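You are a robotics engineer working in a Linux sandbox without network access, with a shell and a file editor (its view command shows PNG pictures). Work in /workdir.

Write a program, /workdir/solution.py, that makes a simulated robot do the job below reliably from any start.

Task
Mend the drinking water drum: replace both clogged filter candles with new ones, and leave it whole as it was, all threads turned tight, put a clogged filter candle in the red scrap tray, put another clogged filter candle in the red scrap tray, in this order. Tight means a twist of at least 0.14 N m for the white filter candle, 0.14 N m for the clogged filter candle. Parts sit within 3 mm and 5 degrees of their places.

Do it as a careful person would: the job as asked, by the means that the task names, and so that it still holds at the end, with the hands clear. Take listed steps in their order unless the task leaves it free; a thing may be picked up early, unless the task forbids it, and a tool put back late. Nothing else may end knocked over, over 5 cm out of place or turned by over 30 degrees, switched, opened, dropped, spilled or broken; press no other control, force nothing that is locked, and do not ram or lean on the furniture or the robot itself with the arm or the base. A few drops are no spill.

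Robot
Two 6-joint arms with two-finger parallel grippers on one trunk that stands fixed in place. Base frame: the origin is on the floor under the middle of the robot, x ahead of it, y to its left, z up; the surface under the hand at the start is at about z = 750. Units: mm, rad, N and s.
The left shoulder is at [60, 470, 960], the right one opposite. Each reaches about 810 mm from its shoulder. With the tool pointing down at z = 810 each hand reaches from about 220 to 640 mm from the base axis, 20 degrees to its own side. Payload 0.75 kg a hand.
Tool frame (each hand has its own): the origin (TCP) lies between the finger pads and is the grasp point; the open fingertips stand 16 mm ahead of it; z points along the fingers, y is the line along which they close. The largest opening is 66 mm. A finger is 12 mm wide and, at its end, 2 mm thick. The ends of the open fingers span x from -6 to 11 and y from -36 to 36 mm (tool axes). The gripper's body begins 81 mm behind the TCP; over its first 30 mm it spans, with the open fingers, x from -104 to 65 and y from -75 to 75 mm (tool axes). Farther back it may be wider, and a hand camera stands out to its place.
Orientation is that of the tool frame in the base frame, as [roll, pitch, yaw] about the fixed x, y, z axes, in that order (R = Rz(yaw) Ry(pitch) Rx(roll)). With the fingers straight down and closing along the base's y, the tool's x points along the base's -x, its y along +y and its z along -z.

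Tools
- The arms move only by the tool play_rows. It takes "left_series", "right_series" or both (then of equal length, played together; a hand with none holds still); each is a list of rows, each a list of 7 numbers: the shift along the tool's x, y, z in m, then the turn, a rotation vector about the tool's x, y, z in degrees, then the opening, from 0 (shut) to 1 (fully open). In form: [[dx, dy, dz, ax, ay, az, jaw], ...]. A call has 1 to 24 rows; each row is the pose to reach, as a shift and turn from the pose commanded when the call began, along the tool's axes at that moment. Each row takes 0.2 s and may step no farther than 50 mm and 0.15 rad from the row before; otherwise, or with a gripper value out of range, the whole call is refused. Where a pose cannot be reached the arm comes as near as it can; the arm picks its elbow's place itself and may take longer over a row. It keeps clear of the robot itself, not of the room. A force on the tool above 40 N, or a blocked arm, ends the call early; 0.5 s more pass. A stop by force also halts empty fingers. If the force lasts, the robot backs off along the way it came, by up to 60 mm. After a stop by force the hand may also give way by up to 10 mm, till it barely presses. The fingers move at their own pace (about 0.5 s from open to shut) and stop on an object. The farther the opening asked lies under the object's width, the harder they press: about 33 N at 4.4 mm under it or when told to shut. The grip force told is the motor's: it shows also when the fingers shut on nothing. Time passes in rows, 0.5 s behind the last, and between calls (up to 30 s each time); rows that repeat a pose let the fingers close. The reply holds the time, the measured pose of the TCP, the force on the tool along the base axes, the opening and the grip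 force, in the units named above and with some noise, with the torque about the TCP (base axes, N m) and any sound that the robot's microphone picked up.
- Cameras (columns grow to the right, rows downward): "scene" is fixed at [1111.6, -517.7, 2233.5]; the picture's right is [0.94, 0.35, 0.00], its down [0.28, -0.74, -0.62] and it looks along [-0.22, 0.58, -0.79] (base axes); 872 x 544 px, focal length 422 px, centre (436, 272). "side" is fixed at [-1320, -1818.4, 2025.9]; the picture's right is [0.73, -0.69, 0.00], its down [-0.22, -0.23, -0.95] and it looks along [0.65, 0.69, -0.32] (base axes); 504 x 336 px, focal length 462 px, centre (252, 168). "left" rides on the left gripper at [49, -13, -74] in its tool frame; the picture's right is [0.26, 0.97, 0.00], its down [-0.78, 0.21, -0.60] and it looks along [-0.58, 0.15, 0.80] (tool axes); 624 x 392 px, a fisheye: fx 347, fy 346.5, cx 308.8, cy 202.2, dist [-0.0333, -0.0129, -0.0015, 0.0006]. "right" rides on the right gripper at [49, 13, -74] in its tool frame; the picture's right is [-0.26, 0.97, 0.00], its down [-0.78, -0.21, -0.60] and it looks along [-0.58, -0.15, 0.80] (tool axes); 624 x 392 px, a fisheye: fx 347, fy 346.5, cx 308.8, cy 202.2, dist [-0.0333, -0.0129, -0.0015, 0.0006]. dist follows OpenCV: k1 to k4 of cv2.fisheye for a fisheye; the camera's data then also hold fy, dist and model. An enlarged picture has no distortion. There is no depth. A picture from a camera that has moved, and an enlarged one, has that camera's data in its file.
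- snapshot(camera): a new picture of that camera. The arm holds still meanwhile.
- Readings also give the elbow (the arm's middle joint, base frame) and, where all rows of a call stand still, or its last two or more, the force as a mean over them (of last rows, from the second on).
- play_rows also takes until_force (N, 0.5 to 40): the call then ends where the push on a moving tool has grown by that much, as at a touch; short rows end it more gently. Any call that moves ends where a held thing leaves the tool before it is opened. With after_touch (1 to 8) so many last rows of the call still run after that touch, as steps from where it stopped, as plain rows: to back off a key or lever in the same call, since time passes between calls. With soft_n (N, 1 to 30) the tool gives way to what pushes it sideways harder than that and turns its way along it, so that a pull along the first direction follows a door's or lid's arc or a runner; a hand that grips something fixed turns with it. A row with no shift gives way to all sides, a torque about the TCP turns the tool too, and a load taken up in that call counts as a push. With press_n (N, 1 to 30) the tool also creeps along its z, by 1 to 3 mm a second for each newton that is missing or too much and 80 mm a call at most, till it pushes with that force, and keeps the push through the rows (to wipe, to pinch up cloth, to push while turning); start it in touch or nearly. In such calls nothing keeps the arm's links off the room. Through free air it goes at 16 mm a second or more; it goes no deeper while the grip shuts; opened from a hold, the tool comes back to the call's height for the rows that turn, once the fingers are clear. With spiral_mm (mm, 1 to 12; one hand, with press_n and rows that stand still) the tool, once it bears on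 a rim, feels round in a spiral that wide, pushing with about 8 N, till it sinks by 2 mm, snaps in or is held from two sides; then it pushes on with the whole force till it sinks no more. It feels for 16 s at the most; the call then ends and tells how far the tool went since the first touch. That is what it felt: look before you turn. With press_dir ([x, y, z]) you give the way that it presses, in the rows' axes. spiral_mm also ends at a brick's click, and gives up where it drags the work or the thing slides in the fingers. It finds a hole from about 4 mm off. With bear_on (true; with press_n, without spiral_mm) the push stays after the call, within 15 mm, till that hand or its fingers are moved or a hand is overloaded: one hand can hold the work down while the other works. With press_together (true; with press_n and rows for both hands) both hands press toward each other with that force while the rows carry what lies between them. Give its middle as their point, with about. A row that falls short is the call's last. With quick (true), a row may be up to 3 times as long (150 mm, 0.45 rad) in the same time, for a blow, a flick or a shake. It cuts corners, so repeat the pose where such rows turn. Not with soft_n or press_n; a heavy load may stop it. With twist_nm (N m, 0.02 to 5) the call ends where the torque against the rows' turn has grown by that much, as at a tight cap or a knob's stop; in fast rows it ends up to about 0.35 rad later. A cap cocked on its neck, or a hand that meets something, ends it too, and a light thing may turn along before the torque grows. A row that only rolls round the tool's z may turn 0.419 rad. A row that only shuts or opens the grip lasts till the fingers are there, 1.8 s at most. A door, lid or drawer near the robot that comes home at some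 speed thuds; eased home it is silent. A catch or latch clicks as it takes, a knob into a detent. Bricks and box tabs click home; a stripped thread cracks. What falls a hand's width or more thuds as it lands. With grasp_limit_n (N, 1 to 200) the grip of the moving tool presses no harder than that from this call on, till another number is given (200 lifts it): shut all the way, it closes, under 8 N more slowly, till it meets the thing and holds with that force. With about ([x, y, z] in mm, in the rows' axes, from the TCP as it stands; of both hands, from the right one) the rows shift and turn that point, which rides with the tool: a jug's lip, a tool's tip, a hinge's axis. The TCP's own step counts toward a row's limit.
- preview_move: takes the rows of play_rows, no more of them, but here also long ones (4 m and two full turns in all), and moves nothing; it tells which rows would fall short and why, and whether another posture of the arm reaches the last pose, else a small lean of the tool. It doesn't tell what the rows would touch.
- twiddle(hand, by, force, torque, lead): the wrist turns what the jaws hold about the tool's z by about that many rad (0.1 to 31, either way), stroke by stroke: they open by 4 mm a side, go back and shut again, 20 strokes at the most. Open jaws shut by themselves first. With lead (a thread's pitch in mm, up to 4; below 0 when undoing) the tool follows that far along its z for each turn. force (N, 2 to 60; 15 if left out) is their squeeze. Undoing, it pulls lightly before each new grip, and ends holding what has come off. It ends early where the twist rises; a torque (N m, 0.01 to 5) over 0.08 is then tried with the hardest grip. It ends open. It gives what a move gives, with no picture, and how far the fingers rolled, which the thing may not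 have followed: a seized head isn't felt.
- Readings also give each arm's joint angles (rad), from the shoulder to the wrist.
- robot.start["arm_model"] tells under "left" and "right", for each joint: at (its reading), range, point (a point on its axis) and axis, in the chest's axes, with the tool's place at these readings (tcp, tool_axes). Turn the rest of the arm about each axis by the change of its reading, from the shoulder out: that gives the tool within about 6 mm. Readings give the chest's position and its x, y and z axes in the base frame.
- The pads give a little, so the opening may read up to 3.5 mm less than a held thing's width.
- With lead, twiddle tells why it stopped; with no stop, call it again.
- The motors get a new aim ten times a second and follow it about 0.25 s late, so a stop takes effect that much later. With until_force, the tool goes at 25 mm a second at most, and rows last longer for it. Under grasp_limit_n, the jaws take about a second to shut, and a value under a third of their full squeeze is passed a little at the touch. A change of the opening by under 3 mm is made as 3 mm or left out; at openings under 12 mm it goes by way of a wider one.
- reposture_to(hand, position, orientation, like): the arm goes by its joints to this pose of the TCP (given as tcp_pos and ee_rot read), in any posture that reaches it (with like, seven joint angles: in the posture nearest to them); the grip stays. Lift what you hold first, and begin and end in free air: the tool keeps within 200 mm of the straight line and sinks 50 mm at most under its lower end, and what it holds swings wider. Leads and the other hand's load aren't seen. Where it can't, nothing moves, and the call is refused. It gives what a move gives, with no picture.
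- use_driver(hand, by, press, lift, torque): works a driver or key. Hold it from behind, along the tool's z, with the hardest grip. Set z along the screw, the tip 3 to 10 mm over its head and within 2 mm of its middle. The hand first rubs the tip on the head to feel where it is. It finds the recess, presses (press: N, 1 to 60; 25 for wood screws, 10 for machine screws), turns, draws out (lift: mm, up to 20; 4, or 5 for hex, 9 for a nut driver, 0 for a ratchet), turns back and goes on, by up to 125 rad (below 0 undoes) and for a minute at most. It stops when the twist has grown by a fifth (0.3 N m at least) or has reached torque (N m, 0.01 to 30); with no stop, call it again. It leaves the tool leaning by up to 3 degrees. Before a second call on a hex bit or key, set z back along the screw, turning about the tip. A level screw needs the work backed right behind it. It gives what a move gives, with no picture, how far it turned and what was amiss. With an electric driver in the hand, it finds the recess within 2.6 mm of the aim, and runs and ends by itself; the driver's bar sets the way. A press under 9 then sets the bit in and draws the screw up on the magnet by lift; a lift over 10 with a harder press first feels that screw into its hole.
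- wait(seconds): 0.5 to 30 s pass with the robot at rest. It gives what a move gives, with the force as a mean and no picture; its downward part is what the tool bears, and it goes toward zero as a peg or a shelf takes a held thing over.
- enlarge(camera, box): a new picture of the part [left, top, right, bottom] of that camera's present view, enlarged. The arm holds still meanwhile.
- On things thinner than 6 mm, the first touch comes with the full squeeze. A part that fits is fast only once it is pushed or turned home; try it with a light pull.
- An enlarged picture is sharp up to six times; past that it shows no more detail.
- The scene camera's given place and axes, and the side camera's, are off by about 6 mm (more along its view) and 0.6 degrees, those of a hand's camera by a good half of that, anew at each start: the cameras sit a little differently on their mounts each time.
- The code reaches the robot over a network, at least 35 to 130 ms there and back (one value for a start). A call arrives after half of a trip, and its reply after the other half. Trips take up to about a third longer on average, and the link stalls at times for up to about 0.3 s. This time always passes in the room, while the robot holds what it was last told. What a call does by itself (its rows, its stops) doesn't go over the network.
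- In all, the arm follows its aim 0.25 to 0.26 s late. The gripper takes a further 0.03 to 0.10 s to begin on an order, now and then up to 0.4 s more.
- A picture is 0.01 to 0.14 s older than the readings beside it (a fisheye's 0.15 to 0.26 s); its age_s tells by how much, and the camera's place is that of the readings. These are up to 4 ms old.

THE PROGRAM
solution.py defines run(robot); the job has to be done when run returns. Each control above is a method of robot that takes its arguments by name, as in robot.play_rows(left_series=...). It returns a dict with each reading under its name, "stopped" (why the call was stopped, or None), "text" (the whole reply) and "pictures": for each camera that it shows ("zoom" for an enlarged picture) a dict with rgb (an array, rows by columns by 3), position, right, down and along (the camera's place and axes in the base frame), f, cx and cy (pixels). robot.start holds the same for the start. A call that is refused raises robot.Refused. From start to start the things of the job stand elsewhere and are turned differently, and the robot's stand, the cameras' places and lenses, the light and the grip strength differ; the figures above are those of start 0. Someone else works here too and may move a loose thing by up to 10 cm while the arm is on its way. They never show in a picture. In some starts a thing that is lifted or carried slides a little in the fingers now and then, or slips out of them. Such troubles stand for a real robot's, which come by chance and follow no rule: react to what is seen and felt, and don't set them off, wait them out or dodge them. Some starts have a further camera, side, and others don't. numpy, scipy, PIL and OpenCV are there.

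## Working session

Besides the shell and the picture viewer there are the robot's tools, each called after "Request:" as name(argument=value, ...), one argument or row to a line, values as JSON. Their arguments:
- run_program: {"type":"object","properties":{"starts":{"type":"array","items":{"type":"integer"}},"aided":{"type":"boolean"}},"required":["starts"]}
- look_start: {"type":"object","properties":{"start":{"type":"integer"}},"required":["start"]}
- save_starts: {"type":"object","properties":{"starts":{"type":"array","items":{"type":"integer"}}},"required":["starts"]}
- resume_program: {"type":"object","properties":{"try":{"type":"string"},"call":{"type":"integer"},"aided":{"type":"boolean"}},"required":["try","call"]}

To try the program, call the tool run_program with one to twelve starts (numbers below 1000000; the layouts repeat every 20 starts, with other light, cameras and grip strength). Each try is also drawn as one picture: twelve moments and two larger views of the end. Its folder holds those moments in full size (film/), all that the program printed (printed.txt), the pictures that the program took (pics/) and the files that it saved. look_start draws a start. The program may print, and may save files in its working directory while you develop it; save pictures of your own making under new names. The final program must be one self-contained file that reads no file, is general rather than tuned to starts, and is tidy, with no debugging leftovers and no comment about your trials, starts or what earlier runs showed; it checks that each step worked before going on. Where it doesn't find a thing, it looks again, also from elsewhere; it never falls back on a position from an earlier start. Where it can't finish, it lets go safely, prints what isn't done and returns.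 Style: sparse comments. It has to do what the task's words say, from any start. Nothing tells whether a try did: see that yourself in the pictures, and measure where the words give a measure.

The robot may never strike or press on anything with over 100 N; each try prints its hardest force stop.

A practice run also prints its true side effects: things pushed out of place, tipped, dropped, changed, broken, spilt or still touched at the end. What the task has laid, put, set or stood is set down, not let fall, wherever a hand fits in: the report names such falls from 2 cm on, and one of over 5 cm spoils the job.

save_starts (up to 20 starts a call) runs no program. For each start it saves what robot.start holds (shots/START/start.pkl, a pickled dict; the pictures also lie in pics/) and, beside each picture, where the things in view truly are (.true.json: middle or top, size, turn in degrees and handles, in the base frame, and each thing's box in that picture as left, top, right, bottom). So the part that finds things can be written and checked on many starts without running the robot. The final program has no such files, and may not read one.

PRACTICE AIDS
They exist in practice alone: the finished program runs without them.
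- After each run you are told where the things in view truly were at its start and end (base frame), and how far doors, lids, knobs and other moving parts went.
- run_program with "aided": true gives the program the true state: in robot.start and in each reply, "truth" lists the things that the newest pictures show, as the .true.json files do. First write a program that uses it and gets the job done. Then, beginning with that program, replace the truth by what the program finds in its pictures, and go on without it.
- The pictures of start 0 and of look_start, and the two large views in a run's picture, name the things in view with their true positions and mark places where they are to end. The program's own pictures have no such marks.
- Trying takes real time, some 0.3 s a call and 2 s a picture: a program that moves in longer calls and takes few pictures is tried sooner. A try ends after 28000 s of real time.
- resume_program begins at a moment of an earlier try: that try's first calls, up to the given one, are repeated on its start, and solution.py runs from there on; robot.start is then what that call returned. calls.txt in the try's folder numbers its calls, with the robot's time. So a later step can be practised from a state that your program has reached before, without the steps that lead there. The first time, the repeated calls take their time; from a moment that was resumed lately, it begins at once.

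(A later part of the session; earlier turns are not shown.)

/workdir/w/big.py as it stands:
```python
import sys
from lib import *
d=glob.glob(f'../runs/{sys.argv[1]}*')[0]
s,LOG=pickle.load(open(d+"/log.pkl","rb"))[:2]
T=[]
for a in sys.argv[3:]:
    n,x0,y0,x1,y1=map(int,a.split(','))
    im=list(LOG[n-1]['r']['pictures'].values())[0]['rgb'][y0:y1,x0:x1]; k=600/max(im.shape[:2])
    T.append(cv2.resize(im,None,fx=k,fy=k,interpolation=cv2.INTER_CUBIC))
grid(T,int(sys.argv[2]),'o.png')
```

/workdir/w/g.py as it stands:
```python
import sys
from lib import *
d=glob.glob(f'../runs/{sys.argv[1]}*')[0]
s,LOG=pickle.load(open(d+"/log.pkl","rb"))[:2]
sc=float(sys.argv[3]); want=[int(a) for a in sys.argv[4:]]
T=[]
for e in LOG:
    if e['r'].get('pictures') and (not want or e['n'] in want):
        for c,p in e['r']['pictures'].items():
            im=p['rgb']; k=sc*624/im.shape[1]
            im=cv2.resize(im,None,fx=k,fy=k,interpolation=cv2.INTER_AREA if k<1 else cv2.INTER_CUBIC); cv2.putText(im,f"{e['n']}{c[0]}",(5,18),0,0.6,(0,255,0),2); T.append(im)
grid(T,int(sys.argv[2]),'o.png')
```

```bash
cd /workdir/w && cat > t.sh <<'E'
#!/bin/bash
# t.sh RUN before : context of troubles
grep -v "SNAP" ../runs/$1/log.txt | sed 's/stops so far: [0-9]*, the hardest at [0-9]* N//' | cut -c1-${3:-200} | grep -B${2:-6} "TROUBLE"
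E
cat > l.sh <<'E'
#!/bin/bash
# l.sh RUN from to : log between calls
awk -v a=$2 -v b=$3 '/^#/{n=substr($1,2)+0} n>=a && n<=b' ../runs/$1/log.txt | sed 's/stops so far: [0-9]*, the hardest at [0-9]* N//' | cut -c1-${4:-220}
E
chmod +x l.sh; ./l.sh 013_start1 130 152; echo ...; ./l.sh 013_start1 296 340
```

```text
#130 t204.9 release.press l 2 [377.0, -71.0, 900.2] q [ 1.04  0.7   1.13  0.02  0.8  -0.04] F [4.7, -7.5, -0.1] Mz 0.11 w 45.6
#131 t206.9 release.grip l 2 [377.1, -71.1, 900.3] q [ 1.04  0.7   1.13  0.02  0.8  -0.04] F [-0.8, 0.4, -1.3] Mz -0.02 w 57.6
#132 t208.7 release.move l 6 [358.6, -40.2, 964.7] q [ 1.04  0.5   1.25  0.02  0.86 -0.04] F [10.8, -19.5, -0.7] Mz 0.0 w 57.6
#133 t210.1 go.jump l 0 [427.4, 175.2, 1164.9] q [ 0.67  0.02  1.32  0.02  1.2  -0.01] F [12.5, -10.3, 7.2] Mz -0.07 w 57.6
#134 t211.4 go.jump l 0 [332.8, 383.4, 1281.5] q [ 0.28 -0.46  1.39  0.03  1.52  0.01] F [7.4, -4.3, 12.3] Mz 0.09 w 57.6
#135 SNAP r lay_aside.lay drum[642,291,780]y-90t0 whit[335,-295,826]y-90t0 whit[335,-385,826]y-90t0 clog[388,-95,863]y18t30 DRUM[430,149,838]y-90t0 red[473,-335,786]y-90t0 filt[746,-56,892]y-90t0
     track clogged0 0.85/142 [388.5 -95.2 864.5] tilt 29.9 err [ 0.5 -0.2  1.5] moved [-0.7  2.8  2.1] 
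     plan [ 1.01  0.58  1.46 -0.54  0.79  1.12] [380. -47. 846.] [ 0.49  0.11 -0.86]
#136 t216.3 go.jump r 0 [409.6, -38.9, 845.6] q [ 1.01  0.62  1.46 -0.5   0.77  1.11] F [11.5, 17.6, -7.2] Mz -0.12 w 45.4
#137 SNAP r lay_aside.lay drum[642,291,780]y-90t0 whit[335,-295,826]y-90t0 whit[335,-385,826]y-90t0 clog[403,-40,844]y102t88 DRUM[430,149,838]y-90t0 red[473,-335,786]y-90t0 filt[746,-56,892]y-90t0
     track clogged0 0.83/140 [405.1 -40.9 845.3] tilt 88.3 err [ 2.1 -0.9  1.3] moved [ 0.1  0.1 -0. ] 
#138 t217.7 lower.move r 3 [414.2, -32.4, 824.2] q [ 1.01  0.66  1.51 -0.62  0.64  1.26] F [1.8, 1.7, 4.2] Mz -0.19 w 45.6
#139 t218.9 lower.move r 3 [412.7, -40.4, 796.4] q [ 1.01  0.7   1.51 -0.63  0.62  1.29] F [-1.2, 2.7, 3.9] Mz -0.11 w 45.6
#140 t220.6 lower.move r 5 [413.3, -40.2, 786.3] q [ 1.01  0.72  1.52 -0.66  0.6   1.33] F [-4.0, -3.9, 10.1] Mz -0.29 w 45.6
#141 t221.6 release.press r 2 [413.3, -40.0, 786.2] q [ 1.01  0.72  1.52 -0.66  0.59  1.33] F [5.4, 11.2, -1.2] Mz -0.31 w 45.6
#142 t222.8 release.grip r 2 [413.3, -40.1, 786.3] q [ 1.    0.72  1.52 -0.66  0.59  1.33] F [2.0, 3.0, -3.1] Mz 0.14 w 57.5
#143 t224.6 release.move r 6 [375.2, -45.9, 849.5] q [ 1.07  0.53  1.63 -0.59  0.69  1.28] F [8.8, 14.8, -6.5] Mz 0.08 w 57.5
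#144 SNAP r lay.see drum[642,291,780]y-90t0 whit[335,-295,826]y-90t0 whit[335,-385,826]y-90t0 clog[413,-88,784]y-85t92 DRUM[430,149,838]y-90t0 red[473,-335,786]y-90t0 filt[746,-56,892]y-90t0
     track clogged0 0.19/110 [405.9 -37.8 782. ] tilt 89.6 err [-7.1 50.2 -2. ] moved [-0.5  3.9 -2. ] UNSURE
!! TROUBLE the clogged candle was not seen at its place ['lay_aside', 'lay', 'see']
#145 t226.0 release.press r 2 [374.7, -46.6, 849.1] q [ 1.07  0.53  1.63 -0.59  0.69  1.29] F [3.0, 3.6, -1.2] Mz 0.01 w 57.5
#146 t227.0 release.grip r 2 [374.7, -46.6, 849.1] q [ 1.07  0.53  1.63 -0.59  0.69  1.29] F [2.5, 3.6, -1.0] Mz -0.04 w 57.5
#147 t228.8 release.move r 6 [340.9, -54.5, 909.0] q [ 1.13  0.36  1.68 -0.54  0.81  1.25] F [7.5, 14.0, -4.7] Mz 0.13 w 57.5
== lay_aside ['clogged0'] try 1 t228.8
     plan [ 0.97  0.43  1.11 -0.    1.59  0.32] [ 331.  -72. 1014.] [ 0.  0. -1.]
#148 t231.3 go.jump r 0 [328.8, -71.5, 1010.7] q [0.97 0.42 1.14 0.02 1.56 0.32] F [-11.5, -16.9, -7.0] Mz -0.06 w 57.5
#149 SNAP r seek.look_at drum[642,291,780]y-90t0 whit[335,-295,826]y-90t0 whit[335,-385,826]y-90t0 clog[414,-92,784]y-85t92 DRUM[430,149,838]y-90t0 red[473,-335,786]y-90t0 filt[746,-56,892]y-90t0
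     find clogged0 0.77/78 [413.4 -93.9 787.1] tilt 88.9 err [-0.6 -1.9  3.1]
     track clogged0 0.76/78 [413.5 -93.8 787.2] tilt 88.4 err [-0.5 -1.8  3.2] moved [0.  0.  0.2] 
     plan [ 0.84  0.62  1.32 -0.06  1.15  0.75] [418. -93. 847.] [ 0.08  0.01 -1.  ]
#150 t235.1 close_on.grip r 2 [329.0, -72.3, 1011.2] q [0.97 0.42 1.14 0.01 1.57 0.32] F [3.9, 5.9, 4.5] Mz -0.01 w 66.0
#151 t236.4 go.jump r 0 [411.9, -94.6, 859.8] q [ 0.83  0.62  1.33 -0.04  1.13  0.77] F [1.9, 2.9, 5.2] Mz -0.02 w 66.0
#152 SNAP r close_on.see drum[642,291,780]y-90t0 whit[335,-295,826]y-90t0 whit[335,-385,826]y-90t0 clog[414,-92,784]y-85t92 DRUM[430,149,838]y-90t0 red[473,-335,786]y-90t0 filt[746,-56,892]y-90t0
     track clogged0 0.83/121 [416.1 -93.2 781.4] tilt 89.2 err [ 2.1 -1.2 -2.6] moved [ 2.7  0.6 -5.9] 
...
#296 t440.8 release.move l 6 [425.7, 106.8, 966.1] q [0.77 0.62 0.97 0.03 1.59 2.4 ] F [-1.6, 0.6, -8.9] Mz -0.03 w 57.6
#297 SNAP l gauge.see drum[641,291,780]y-90t0 whit[335,-295,826]y-90t0 whit[424,104,849]y104t0 clog[428,204,849]y-92t0 clog[400,-32,784]y-61t92 DRUM[426,154,838]y-92t0 filt[746,-56,892]y-90t0
     track drum 0.81/317 [425.4 152.9 839. ] tilt 0.5 yaw 87.5 err [-0.6 -1.1  1. ] moved [-6.7  6.6  1. ] 
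     track new0 0.64/99 [423.8 103.5 848.7] tilt 0.8 err [-0.2 -0.5 -0.3] moved [-8.1  7.2 -1.2] 
     gauge [ 0.4 -1.4]
== take_out [1] try 0 t440.8
     plan [ 0.63  0.35  1.39 -0.    1.41 -1.  ] [428. 203. 890.] [ 0. -0. -1.]
#298 t443.6 close_on.grip l 2 [426.2, 106.4, 970.9] q [0.77 0.62 0.95 0.03 1.6  2.4 ] F [-5.8, 4.8, -8.3] Mz 0.02 w 65.6
#299 t445.8 go.jump l 0 [432.1, 156.7, 965.4] q [0.69 0.5  1.17 0.02 1.52 0.69] F [17.6, -15.5, 2.9] Mz 0.04 w 65.6
#300 t447.8 go.jump l 0 [427.4, 206.4, 978.4] q [ 0.62  0.35  1.37  0.02  1.44 -1.01] F [15.1, -12.8, 3.1] Mz 0.0 w 65.6
#301 SNAP l close_on.see drum[641,291,780]y-90t0 whit[335,-295,826]y-90t0 whit[424,104,849]y104t0 clog[428,204,849]y-92t0 DRUM[426,154,838]y-92t0 filt[746,-56,892]y-90t0
     track drum 0.75/415 [427.9 151.6 838.4] tilt 0.4 yaw 87.9 err [ 1.9 -2.4  0.4] moved [ 2.3 -1.1  0.4] 
#302 t449.5 close_on.move l 3 [427.1, 202.2, 933.3] q [ 0.62  0.39  1.46  0.03  1.31 -1.02] F [2.3, -1.9, 6.5] Mz -0.01 w 65.6
#303 SNAP l close_on.see drum[641,291,780]y-90t0 whit[335,-295,826]y-90t0 whit[424,104,849]y104t0 clog[428,204,849]y-92t0 DRUM[426,154,838]y-92t0 filt[746,-56,892]y-90t0
     track drum 0.73/442 [429.5 152.9 838.1] tilt 0.1 yaw 88.0 err [ 3.5 -1.1  0.1] moved [1.2 0.8 0.1] 
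#304 t451.6 close_on.move l 5 [428.9, 205.2, 891.3] q [ 0.61  0.44  1.53  0.02  1.19 -0.99] F [2.0, -2.7, 6.4] Mz 0.03 w 65.6
#305 t453.3 shut.grip l 2 [428.9, 205.5, 890.5] q [ 0.61  0.44  1.53  0.02  1.19 -0.99] F [1.4, -2.3, 8.5] Mz -0.13 w 46.2
#306 t454.3 turn.press l 2 [429.1, 205.5, 890.3] q [ 0.61  0.44  1.53  0.02  1.19 -0.99] F [9.4, -8.0, 26.8] Mz -0.06 w 46.2
#307 t455.7 turn.roll l 4 [429.0, 205.5, 890.3] q [ 0.61  0.44  1.53  0.02  1.19 -0.79] F [9.7, -7.7, 28.5] Mz -0.32 w 46.2
     turn True undone 0.2
#308 SNAP l loosen.see drum[641,291,780]y-90t0 whit[335,-295,826]y-90t0 whit[425,104,849]y104t0 clog[429,204,849]y-81t0 DRUM[427,154,838]y-93t0 filt[746,-56,892]y-90t0
     track drum 0.72/217 [429.  151.3 838.5] tilt 0.4 yaw 86.8 err [ 2.  -2.7  0.5] moved [-0.3 -1.   0.5] 
#309 t457.1 turn.press l 2 [428.9, 205.5, 890.3] q [ 0.61  0.44  1.53  0.02  1.19 -0.78] F [0.8, -2.5, 24.9] Mz -0.31 w 46.2
#310 t459.5 turn.roll l 9 [428.4, 205.0, 890.3] q [0.62 0.44 1.53 0.02 1.19 0.53] F [0.0, -1.5, 23.6] Mz -0.11 w 46.2
     turn True undone 1.51
#311 t461.3 turn.roll l 6 [429.6, 204.8, 890.7] q [0.61 0.44 1.53 0.02 1.18 2.93] F [1.9, -1.9, 22.3] Mz -0.08 w 46.2
#312 t462.3 turn.press l 2 [429.4, 204.9, 890.9] q [0.61 0.43 1.53 0.02 1.19 2.94] F [-4.4, 2.4, -6.2] Mz -0.03 w 46.2
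#313 t464.3 turn.grip l 2 [429.3, 205.0, 891.0] q [0.61 0.43 1.53 0.02 1.19 2.94] F [-1.3, 1.8, -0.5] Mz -0.01 w 57.1
#314 t467.9 turn.roll l 15 [429.8, 206.5, 891.5] q [ 0.61  0.43  1.53  0.01  1.19 -2.94] F [3.0, -2.6, 0.1] Mz 0.02 w 57.1
#315 t469.1 shut.grip l 2 [429.5, 206.0, 891.5] q [ 0.61  0.43  1.53  0.02  1.19 -2.95] F [9.4, -7.0, 3.0] Mz 0.02 w 46.2
#316 t472.8 turn.roll l 15 [429.3, 206.1, 892.0] q [0.61 0.43 1.53 0.02 1.19 2.94] F [3.4, -0.5, 4.2] Mz 0.03 w 46.2
#317 t473.8 turn.press l 2 [429.3, 206.0, 892.1] q [0.61 0.43 1.53 0.02 1.19 2.94] F [-7.3, 6.2, -4.4] Mz -0.01 w 46.2
#318 t475.8 turn.grip l 2 [429.4, 206.1, 892.2] q [0.61 0.43 1.53 0.02 1.19 2.94] F [-3.4, 2.9, -0.1] Mz 0.05 w 57.1
#319 t479.4 turn.roll l 15 [431.2, 206.1, 892.7] q [ 0.61  0.43  1.53  0.02  1.19 -2.94] F [3.4, -2.3, -0.3] Mz 0.02 w 57.1
#320 t481.1 shut.grip l 2 [431.1, 205.9, 892.7] q [ 0.61  0.43  1.53  0.02  1.19 -2.95] F [-3.7, 1.9, 0.0] Mz 0.0 w 46.2
#321 t484.8 turn.roll l 15 [431.4, 207.4, 893.5] q [0.61 0.43 1.53 0.02 1.19 2.93] F [6.4, -2.2, 5.3] Mz 0.0 w 46.1
#322 t485.8 turn.press l 2 [431.5, 207.4, 893.5] q [0.61 0.43 1.53 0.02 1.19 2.95] F [0.6, 1.0, 0.0] Mz -0.09 w 46.1
#323 t487.0 turn.grip l 2 [431.5, 207.1, 893.7] q [0.61 0.43 1.53 0.02 1.19 2.95] F [-0.6, 1.8, 0.1] Mz -0.05 w 57.1
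#324 t490.6 turn.roll l 15 [431.9, 205.9, 893.9] q [ 0.61  0.43  1.53  0.02  1.19 -2.94] F [-1.0, 1.3, -1.0] Mz -0.04 w 57.1
#325 t491.8 shut.grip l 2 [432.2, 206.5, 893.9] q [ 0.61  0.43  1.53  0.02  1.19 -2.95] F [8.0, -4.0, 3.4] Mz -0.03 w 45.7
#326 t495.4 turn.roll l 15 [434.6, 209.4, 894.4] q [0.6  0.43 1.53 0.01 1.19 2.93] F [3.5, 0.5, 0.3] Mz 0.01 w 45.6
#327 t496.4 turn.press l 2 [434.6, 209.4, 894.5] q [0.6  0.43 1.53 0.01 1.19 2.94] F [0.1, 2.7, -3.2] Mz -0.14 w 45.6
#328 t498.5 turn.grip l 2 [434.6, 209.4, 894.5] q [0.6  0.43 1.53 0.01 1.19 2.94] F [-2.7, 2.0, -0.9] Mz 0.02 w 57.6
#329 t502.1 turn.roll l 15 [431.7, 205.2, 895.1] q [ 0.61  0.43  1.53  0.02  1.19 -2.92] F [-5.2, 2.7, -3.6] Mz 0.41 w 58.0
#330 t503.5 shut.grip l 2 [432.4, 204.1, 895.3] q [ 0.61  0.43  1.52  0.02  1.19 -2.95] F [-0.5, -0.3, -1.9] Mz 0.05 w 0.0
!! TROUBLE the left hand has no proper grip ['take_out', 'wrapped', 'turn', 'shut']
#331 t504.5 release.press l 2 [432.4, 204.1, 895.4] q [ 0.61  0.43  1.52  0.02  1.19 -2.95] F [-1.2, 0.8, -2.8] Mz 0.11 w 0.0
#332 t505.9 release.grip l 2 [432.0, 204.5, 895.5] q [ 0.61  0.43  1.52  0.02  1.19 -2.96] F [6.9, -5.7, 3.2] Mz 0.0 w 57.6
#333 t507.7 release.move l 6 [429.3, 206.7, 966.0] q [ 0.61  0.35  1.4   0.02  1.39 -2.95] F [-0.5, 0.9, -9.4] Mz 0.02 w 57.8
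== take_out [1] try 1 t507.7
     plan [ 0.62  0.25  1.52 -0.    1.27 -1.  ] [432. 202. 896.] [ 0. -0. -1.]
#334 t510.9 close_on.grip l 2 [429.6, 206.0, 967.9] q [ 0.61  0.35  1.4   0.02  1.39 -2.95] F [-2.9, 2.2, -1.4] Mz 0.02 w 65.8
#335 t513.2 go.jump l 0 [418.6, 206.3, 981.7] q [ 0.62  0.25  1.5   0.03  1.3  -0.99] F [16.4, -11.2, 3.1] Mz -0.04 w 65.8
#336 SNAP l close_on.see drum[641,291,780]y-90t0 whit[335,-295,826]y-90t0 whit[313,257,849]y-9t0 clog[404,215,854]y-96t0 clog[400,-32,784]y-61t92 DRUM[358,236,838]y155t0 filt[746,-56,892]y-90t0
     track drum 0.09/417 [418.7 143.  839.9] tilt 0.8 yaw 88.7 err [ 60.7 -93.    1.9] moved [-10.2  -7.7   1.9] UNSURE
!! TROUBLE the drum was not seen at its place ['take_out', 'grip_socket', 'close_on', 'see']
#337 t515.1 release.press l 2 [419.8, 205.0, 982.6] q [ 0.62  0.25  1.5   0.04  1.29 -0.99] F [-8.9, 6.9, -6.1] Mz -0.01 w 65.8
#338 t516.1 release.grip l 2 [420.0, 204.8, 982.9] q [ 0.62  0.25  1.5   0.03  1.29 -0.99] F [-8.4, 7.3, -5.9] Mz 0.01 w 65.8
#339 t518.0 release.move l 6 [413.0, 209.8, 1054.8] q [ 0.62  0.2   1.33  0.03  1.51 -0.98] F [0.4, 1.5, -8.5] Mz -0.03 w 65.8
== take_out [1] try 2 t518.0
     plan [ 0.97 -0.06  1.47 -0.17  1.55  0.49] [ 299.  181. 1120.] [ 0.25 -0.05 -0.97]
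#340 t521.8 go.jump l 0 [294.3, 184.0, 1121.7] q [ 0.97 -0.07  1.46 -0.15  1.57  0.5 ] F [9.5, -11.9, 7.5] Mz -0.05 w 65.8
```

```bash
cd /workdir/w && sed -i "s#d=glob.glob(f'../runs/{sys.argv\[1\]}\*')\[0\]#d='../runs/'+sys.argv[1]#" g.py big.py && python g.py 013_start1 3 0.9 136 144 146 301 308 336 338 360 367
```

```text
(no output)
```

View /workdir/w/o.png

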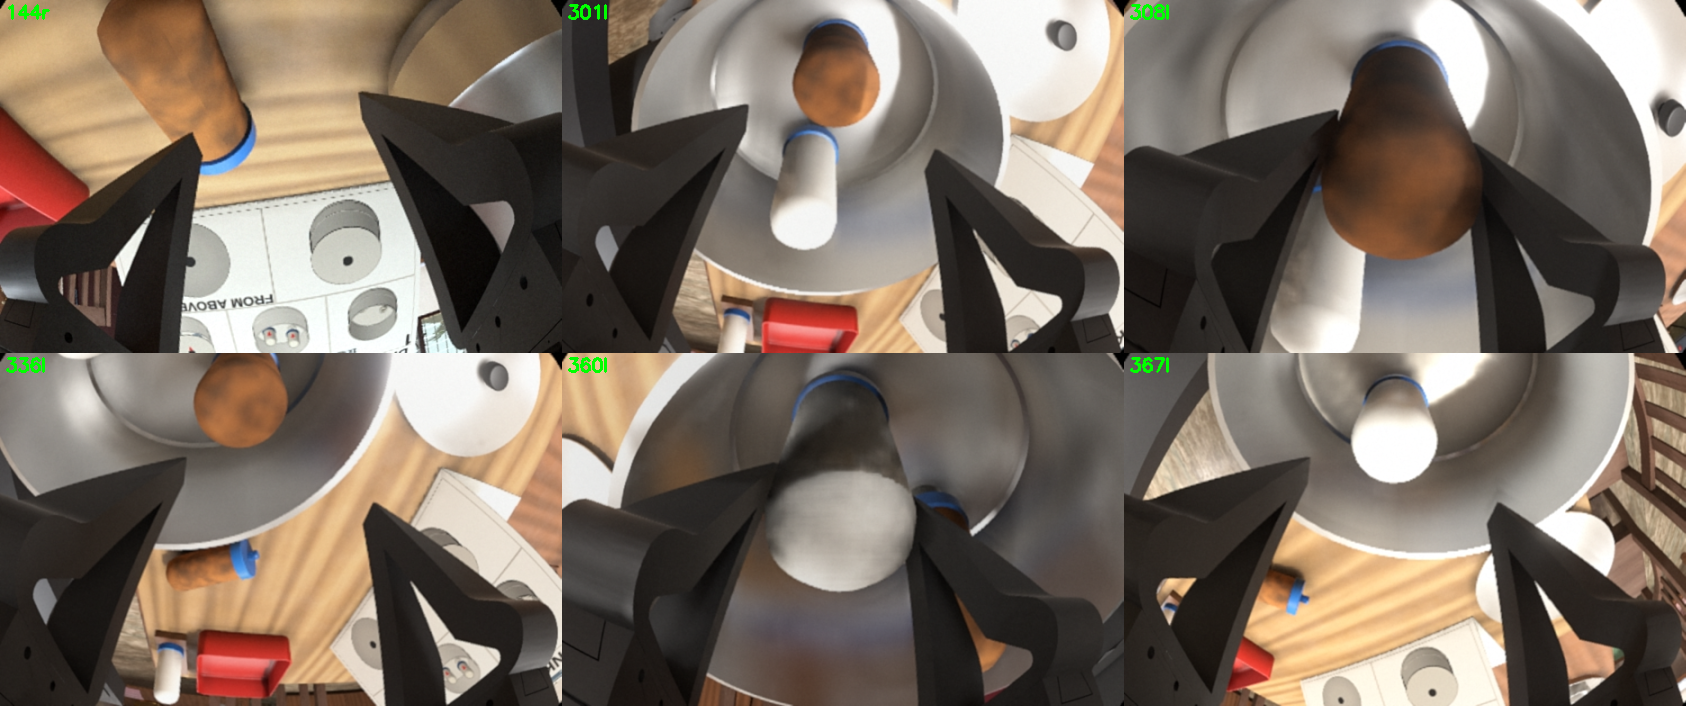

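```bash
cd /workdir/w && ./t.sh 013_start2 5 190
```

```text
     track new0 0.82/127 [449.1 -79.5 868.1] tilt 31.2 err [-4.9 -2.5  1.1] moved [-0.6  0.3 -0.7] 
     plan [0.53 0.57 0.8  0.   1.68 1.8 ] [523. 201. 889.] [-0.01  0.   -1.  ]
#195 t288.3 go.jump l 0 [498.4, 217.7, 1144.0] q [ 0.54  0.39  0.78 -0.05  1.66  1.75] F [23.0, -13.9, 13.8] Mz 0.0 w 46.2
#196 t289.3 go.jump l 0 [519.6, 207.6, 1036.9] q [ 0.54  0.58  0.81 -0.05  1.65  1.75] F [5.7, -3.3, 5.9] Mz 0.01 w 46.2
     track drum 0.45/197 [522.5 259.6 833.9] tilt 9.4 yaw 88.1 err [-5.5  8.6 -4.1] moved [-4.8 -3.1 -5.2] UNSURE
!! TROUBLE the drum was not seen at its place ['put_in', 'see']
--
#205 t305.8 put_in.move l 2 [500.7, 208.4, 906.0] q [ 0.56  0.6   1.2  -0.07  1.33  1.36] F [-18.1, 12.5, -3.9] Mz -0.04 w 46.2
#206 t306.8 put_in.move l 2 [498.6, 211.0, 902.0] q [ 0.56  0.6   1.21 -0.07  1.33  1.33] F [18.2, -11.1, -0.1] Mz 0.05 w 46.2
#207 t307.8 put_in.move l 2 [500.8, 211.1, 903.9] q [ 0.55  0.6   1.21 -0.06  1.32  1.32] F [0.2, -1.3, -7.8] Mz 0.03 w 46.2
#208 t308.7 put_in.move l 2 [500.2, 208.2, 908.1] q [ 0.56  0.59  1.21 -0.07  1.32  1.36] F [4.4, -2.3, -8.4] Mz 0.0 w 46.2
     track drum 0.42/161 [524.3 249.5 839.1] tilt 0.4 yaw 54.1 err [-3.7 -1.5  1.1] moved [-1.1 -2.3  1.1] UNSURE
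!! TROUBLE the drum was not seen at its place ['put_in', 'wrapped', 'gauge', 'see']
--
#214 t320.1 go.jump l 0 [491.6, 211.8, 1044.0] q [ 0.56  0.44  1.01 -0.05  1.57  1.35] F [-17.9, 12.4, -10.4] Mz -0.06 w 46.2
     track drum 0.59/173 [525.4 250.8 838.2] tilt 0.2 yaw 54.9 err [-2.6 -0.2  0.2] moved [0.3 1.2 0.2] 
     track new0 0.78/126 [ 490.9  211.6 1005.3] tilt 6.2 err [-4.1 -0.4  1.3] moved [ 0.1  0.1 -0. ] 
#216 t323.4 put_in.move l 11 [502.5, 211.7, 906.0] q [ 0.55  0.59  1.22 -0.06  1.31  1.36] F [-4.2, 2.5, 0.5] Mz 0.02 w 46.2
     track drum 0.41/154 [523.6 249.1 836.9] tilt 0.5 yaw 56.5 err [-4.4 -1.9 -1.1] moved [-1.7 -2.3 -1.1] UNSURE
!! TROUBLE the drum was not seen at its place ['put_in', 'wrapped', 'gauge', 'see']
--
     track drum 0.62/140 [523.6 250.5 839.6] tilt 0.1 yaw 59.5 err [-4.4 -0.5  1.6] moved [ 0.1 -0.   1.6] 
     track new0 0.59/126 [ 402.8  243.6 1088.6] tilt 15.1 err [-5.2 -2.4  1.6] moved [0.1 0.1 0.1] 
     plan [ 0.54  0.44  1.01 -0.01  1.59 -0.2 ] [499. 207. 889.] [ 0.  0. -1.]
#223 t334.5 go.jump l 0 [493.8, 212.4, 1040.5] q [ 0.56  0.44  1.02 -0.06  1.56 -0.26] F [-19.4, 11.1, -12.0] Mz -0.01 w 46.2
     track drum 0.49/204 [528.  249.3 836.5] tilt 0.2 yaw 61.3 err [-0.  -1.7 -1.5] moved [ 4.2 -0.9 -1.5] UNSURE
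!! TROUBLE the drum was not seen at its place ['put_in', 'see']
--
#629 t893.6 jump.jump r 0 [529.5, -264.5, 1014.9] q [ 0.28  0.43  1.17  0.34  1.39 -1.59] F [20.2, 5.5, 0.9] Mz 0.11 w 44.0
#630 t895.2 jump.jump r 0 [506.6, -263.5, 1012.9] q [ 0.15  0.39  1.38  0.78  1.38 -0.58] F [18.0, 3.0, -0.9] Mz 0.22 w 44.0
     find tray 0.74/59 [ 548.9 -257.5  785.5] tilt 0.3 yaw -90.9 err [-26.1 -23.5  -0.5]
     track tray 0.72/59 [ 548.4 -257.5  785.9] tilt 0.0 yaw -90.9 err [-26.6 -23.5  -0.1] moved [-0.6  0.1 -0.1] 
     track clogged0 0.81/130 [ 496.4 -269.6 1012.2] tilt 85.5 err [-4.6 -1.6  1.2] moved [-0.8 -0.5 -0.6] 
!! TROUBLE the right hand has no room or reach ['scrap', 'lay', 'wrapped', 'choose']
--
     plan [ 0.62  0.73  1.17 -0.46  1.5   2.13] [ 499. -227.  849.] [ 0.07 -0.49 -0.87]
#641 t910.2 go.jump r 0 [505.7, -252.3, 884.0] q [ 0.62  0.68  1.2  -0.43  1.45  2.14] F [-16.1, -10.9, -0.8] Mz 0.18 w 44.0
     track clogged0 0.87/129 [ 503.7 -252.3  889.7] tilt 88.8 err [-3.3 -3.3  0.7] moved [-0.   0.1 -0.1] 
#643 t912.0 lower.move r 5 [513.3, -256.0, 828.9] q [ 0.61  0.78  1.22 -0.46  1.35  2.2 ] F [-19.2, -8.5, 30.4] Mz -0.19 w 44.0
#644 t913.0 lower.move r 3 [512.0, -255.9, 815.7] q [ 0.61  0.81  1.22 -0.45  1.34  2.2 ] F [11.1, 6.5, -7.2] Mz 0.11 w 43.3  stopped in row 3 (right hand): the force on the tool passed its 
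!! TROUBLE the right arm was stopped ['scrap', 'lay', 'lower', 'move', 'follow', 'play', 'ended']
--
#660 t938.8 lower.move r 6 [568.7, -301.8, 797.4] q [ 0.5   0.89  1.12 -0.52  1.25  1.99] F [-11.4, -0.3, 28.6] Mz -0.18 w 41.8 
#661 t939.8 release.press r 2 [570.1, -301.1, 798.2] q [ 0.49  0.89  1.12 -0.51  1.25  2.  ] F [-5.2, -1.7, 7.8] Mz -0.11 w 41.8 
#662 t940.7 release.grip r 2 [571.7, -300.8, 796.9] q [ 0.49  0.89  1.12 -0.5   1.24  2.  ] F [-5.3, -1.4, 3.4] Mz -0.08 w 57.7 
#663 t942.5 release.move r 6 [559.1, -267.0, 859.4] q [ 0.55  0.82  1.03 -0.46  1.41  1.95] F [-0.7, -1.6, -5.9] Mz 0.14 w 57.7 
     track clogged0 0.27/115 [ 570.1 -297.7  792.2] tilt 89.9 err [ -0.9  -0.7 -17.8] moved [5.4 3.4 4.2] UNSURE
!! TROUBLE the clogged candle was not seen at its place ['scrap', 'lay', 'see']
--
     track clogged0 0.55/79 [ 572.  -348.   789.2] tilt 89.4 err [-4.  -2.   2.2] moved [-0.2 -0.1  0.4] 
     plan [0.17 0.61 1.35 0.14 1.07 0.12] [ 576. -348.  849.] [ 0.09  0.14 -0.99]
#672 t955.7 close_on.grip r 2 [509.5, -345.9, 1016.4] q [ 0.26  0.36  1.23  0.03  1.53 -0.7 ] F [-3.5, 0.1, 0.4] Mz 0.05 w 65.9 
#673 t957.1 go.jump r 0 [574.8, -353.3, 868.7] q [0.17 0.59 1.36 0.18 1.04 0.13] F [3.2, 1.0, 9.2] Mz 0.18 w 65.9 
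     track clogged0 0.46/124 [ 575.3 -347.8  787.5] tilt 87.9 err [-0.7 -1.8  0.5] moved [ 3.4  0.3 -1.8] UNSURE
!! TROUBLE the clogged candle was not seen at its place ['scrap', 'fetch', 'pick_up', 'close_on', 'see']
--
     plan [ 0.17  0.32  1.27  0.    1.55 -0.73] [ 506. -394. 1019.] [ 0.  0. -1.]
#680 t967.2 go.jump r 0 [510.6, -389.5, 1011.2] q [ 0.17  0.34  1.28  0.02  1.51 -0.73] F [-16.0, -2.5, -5.3] Mz -0.04 w 65.9 
     find clogged0 0.58/78 [ 572.9 -346.4  788.8] tilt 89.6 err [-3.1 -0.4  1.8]
     track clogged0 0.56/78 [ 572.8 -346.4  788.7] tilt 89.3 err [-3.2 -0.4  1.7] moved [-0.2  0.  -0. ] 
#682 t971.2 go.jump r 0 [339.9, -379.3, 1281.7] q [ 0.3  -0.47  1.41  0.01  1.47  0.02] F [6.3, 0.1, 11.8] Mz 0.09 w 65.9 
!! TROUBLE the left hand has no room or reach ['scrap', 'fetch', 'pick_up', 'wrapped', 'choose']
```

```bash
cd /workdir/w && ./t.sh 013_start10 5 190
```

```text
#305 t465.1 release.press l 2 [491.4, 129.5, 886.9] q [ 0.67  0.83  0.84 -0.02  1.52  2.09] F [22.2, -17.3, -3.2] Mz -0.04 w 45.6 
#306 t466.3 release.grip l 2 [491.5, 129.2, 890.7] q [ 0.67  0.83  0.84 -0.02  1.52  2.1 ] F [-4.0, 3.7, -8.1] Mz 0.0 w 57.6 
#307 t468.1 release.move l 6 [493.3, 126.5, 976.1] q [ 0.68  0.83  0.55 -0.02  1.78  2.1 ] F [-24.9, 20.9, -8.6] Mz -0.04 w 57.6 
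     track drum 0.81/312 [490.7 177.  840.2] tilt 0.4 yaw 90.9 err [0.7 1.  2.2] moved [-4.2  8.6  2.2] 
     track new0 0.49/91 [492.2 127.6 849. ] tilt 0.2 err [ 1.2  1.6 -0. ] moved [-4.8  9.3 -1.6] UNSURE
!! TROUBLE the new candle was not seen at its place ['screw_home', 'wrapped', 'gauge', 'see']
--
#347 t516.3 release.press l 2 [496.0, 127.2, 888.2] q [0.67 0.82 0.86 0.   1.48 2.2 ] F [22.7, -18.6, -0.5] Mz -0.07 w 46.1 
#348 t518.3 release.grip l 2 [496.2, 127.3, 888.4] q [0.67 0.82 0.86 0.   1.48 2.2 ] F [-7.3, 5.9, -2.5] Mz 0.01 w 57.0 
#349 t520.1 release.move l 6 [495.3, 126.6, 971.6] q [0.67 0.8  0.62 0.   1.71 2.2 ] F [-25.4, 20.8, -9.5] Mz 0.05 w 57.0 
     track drum 0.82/312 [496.7 177.8 840.4] tilt 0.8 yaw 90.3 err [0.7 2.8 2.4] moved [-1.9  3.3  2.4] 
     track new0 0.49/92 [497.7 128.1 849.3] tilt 0.5 err [2.7 3.1 0.3] moved [-0.3  4.2 -1. ] UNSURE
!! TROUBLE the new candle was not seen at its place ['screw_home', 'wrapped', 'gauge', 'see']
--
#374 t546.9 release.press l 2 [493.4, 125.5, 886.7] q [0.67 0.83 0.86 0.01 1.49 1.79] F [-10.7, 9.0, -13.7] Mz -0.12 w 45.7 
#375 t548.1 release.grip l 2 [494.6, 124.4, 889.2] q [0.67 0.82 0.85 0.01 1.49 1.79] F [-2.9, 2.1, -8.2] Mz -0.02 w 57.8 
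#376 t550.0 release.move l 6 [495.0, 124.8, 976.9] q [0.67 0.79 0.62 0.01 1.71 1.79] F [-25.2, 21.0, -9.7] Mz -0.02 w 57.8 
     track drum 0.71/317 [496.5 177.  839.8] tilt 0.5 yaw 89.6 err [1.5 2.  1.8] moved [-0.2  1.9  1.8] 
     track new0 0.39/95 [498.  125.8 859.5] tilt 2.0 err [ 4.   0.8 10.5] moved [1.3 0.7 9. ] UNSURE
!! TROUBLE the new candle was not seen at its place ['screw_home', 'wrapped', 'gauge', 'see']
--
#532 t767.7 go.jump r 0 [442.3, -250.8, 1134.8] q [0.48 0.04 1.33 0.08 1.39 1.01] F [12.4, 8.2, 7.9] Mz -0.03 w 57.6 
#533 t769.2 go.jump r 0 [336.4, -389.2, 1278.6] q [ 0.3  -0.45  1.39 -0.03  1.53 -0.03] F [5.5, 3.4, 6.4] Mz 0.02 w 57.6 
     track new1 0.71/127 [444.6 -99.7 863.5] tilt 47.1 err [-0.4 -1.7  1.5] moved [-1.5  1.2 -0.5] 
     plan [ 0.54  0.47  0.99  0.01  1.47 -1.  ] [531. 186. 889.] [ 0.   -0.01 -1.  ]
#535 t771.5 go.jump l 0 [464.7, -2.4, 898.4] q [ 0.72  0.76  1.06  0.57  0.96 -1.11] F [12.5, -10.3, -2.5] Mz -0.06 w 46.1  stopped (left hand): the force on the tool passed its limit at 40 
!! TROUBLE the left arm was stopped ['put_in', 'go', 'jump', 'ended']
--
#691 t990.4 close_on.move r 2 [541.5, -138.8, 783.8] q [ 0.61  0.82  1.27 -0.03  0.73 -0.02] F [-16.5, -9.9, 3.4] Mz 0.02 w 65.6 
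#692 t991.6 shut.grip r 2 [542.4, -137.9, 784.1] q [ 0.61  0.82  1.27 -0.02  0.72 -0.03] F [-1.0, 0.2, 3.0] Mz -0.06 w 45.6 
#693 t993.4 pick_up.move r 6 [538.7, -141.7, 824.2] q [ 0.61  0.75  1.24 -0.02  0.85 -0.03] F [-2.3, -0.5, -9.8] Mz -0.01 w 45.6 
     plan [ 0.34  0.38  1.11 -0.    1.65  0.32] [ 499. -317. 1044.] [ 0. -0. -1.]
#694 t995.3 go.jump r 0 [530.7, -259.0, 982.0] q [ 0.43  0.49  1.13 -0.02  1.41  0.2 ] F [3.2, 3.2, 5.3] Mz -0.03 w 0.0  stopped (right hand): the held thing left the tool; the commanded pos
!! TROUBLE the clogged candle slipped out of the right hand ['scrap', 'seek', 'look_at', 'go', 'jump', 'ended', 'check_loads']
--
#698 t1002.3 go.jump r 0 [500.4, -286.4, 1028.7] q [0.27 0.53 0.94 0.3  1.81 0.59] F [-22.2, -6.2, -9.0] Mz -0.09 w 57.8 
     find clogged1 0.63/41 [ 594.5 -406.6  782. ] tilt 89.9 err [ 2.5 -0.6 -6. ]
     track clogged1 0.63/41 [ 594.1 -406.4  782.8] tilt 89.7 err [ 2.1 -0.4 -5.2] moved [-0.4  0.2  0.7] 
#700 t1005.8 go.jump r 0 [441.2, -327.4, 1174.0] q [0.29 0.05 1.15 0.14 1.67 0.26] F [16.2, 3.1, 12.9] Mz 0.02 w 57.8 
#701 t1007.1 go.jump r 0 [337.0, -389.2, 1279.8] q [ 0.3  -0.46  1.39 -0.03  1.52 -0.03] F [7.9, 0.8, 13.0] Mz 0.03 w 57.8 
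!! TROUBLE the left hand has no room or reach ['scrap', 'fetch', 'pick_up', 'wrapped', 'choose']
== scrap ['clogged1'] try 2 t1007.1
!! TROUBLE the left hand has no room or reach ['scrap', 'fetch', 'pick_up', 'wrapped', 'choose']
== scrap ['clogged1'] try 3 t1007.1
!! TROUBLE the left hand has no room or reach ['scrap', 'fetch', 'pick_up', 'wrapped', 'choose']
== scrap ['clogged1'] try 4 t1007.1
!! TROUBLE the left hand has no room or reach ['scrap', 'fetch', 'pick_up', 'wrapped', 'choose']
```

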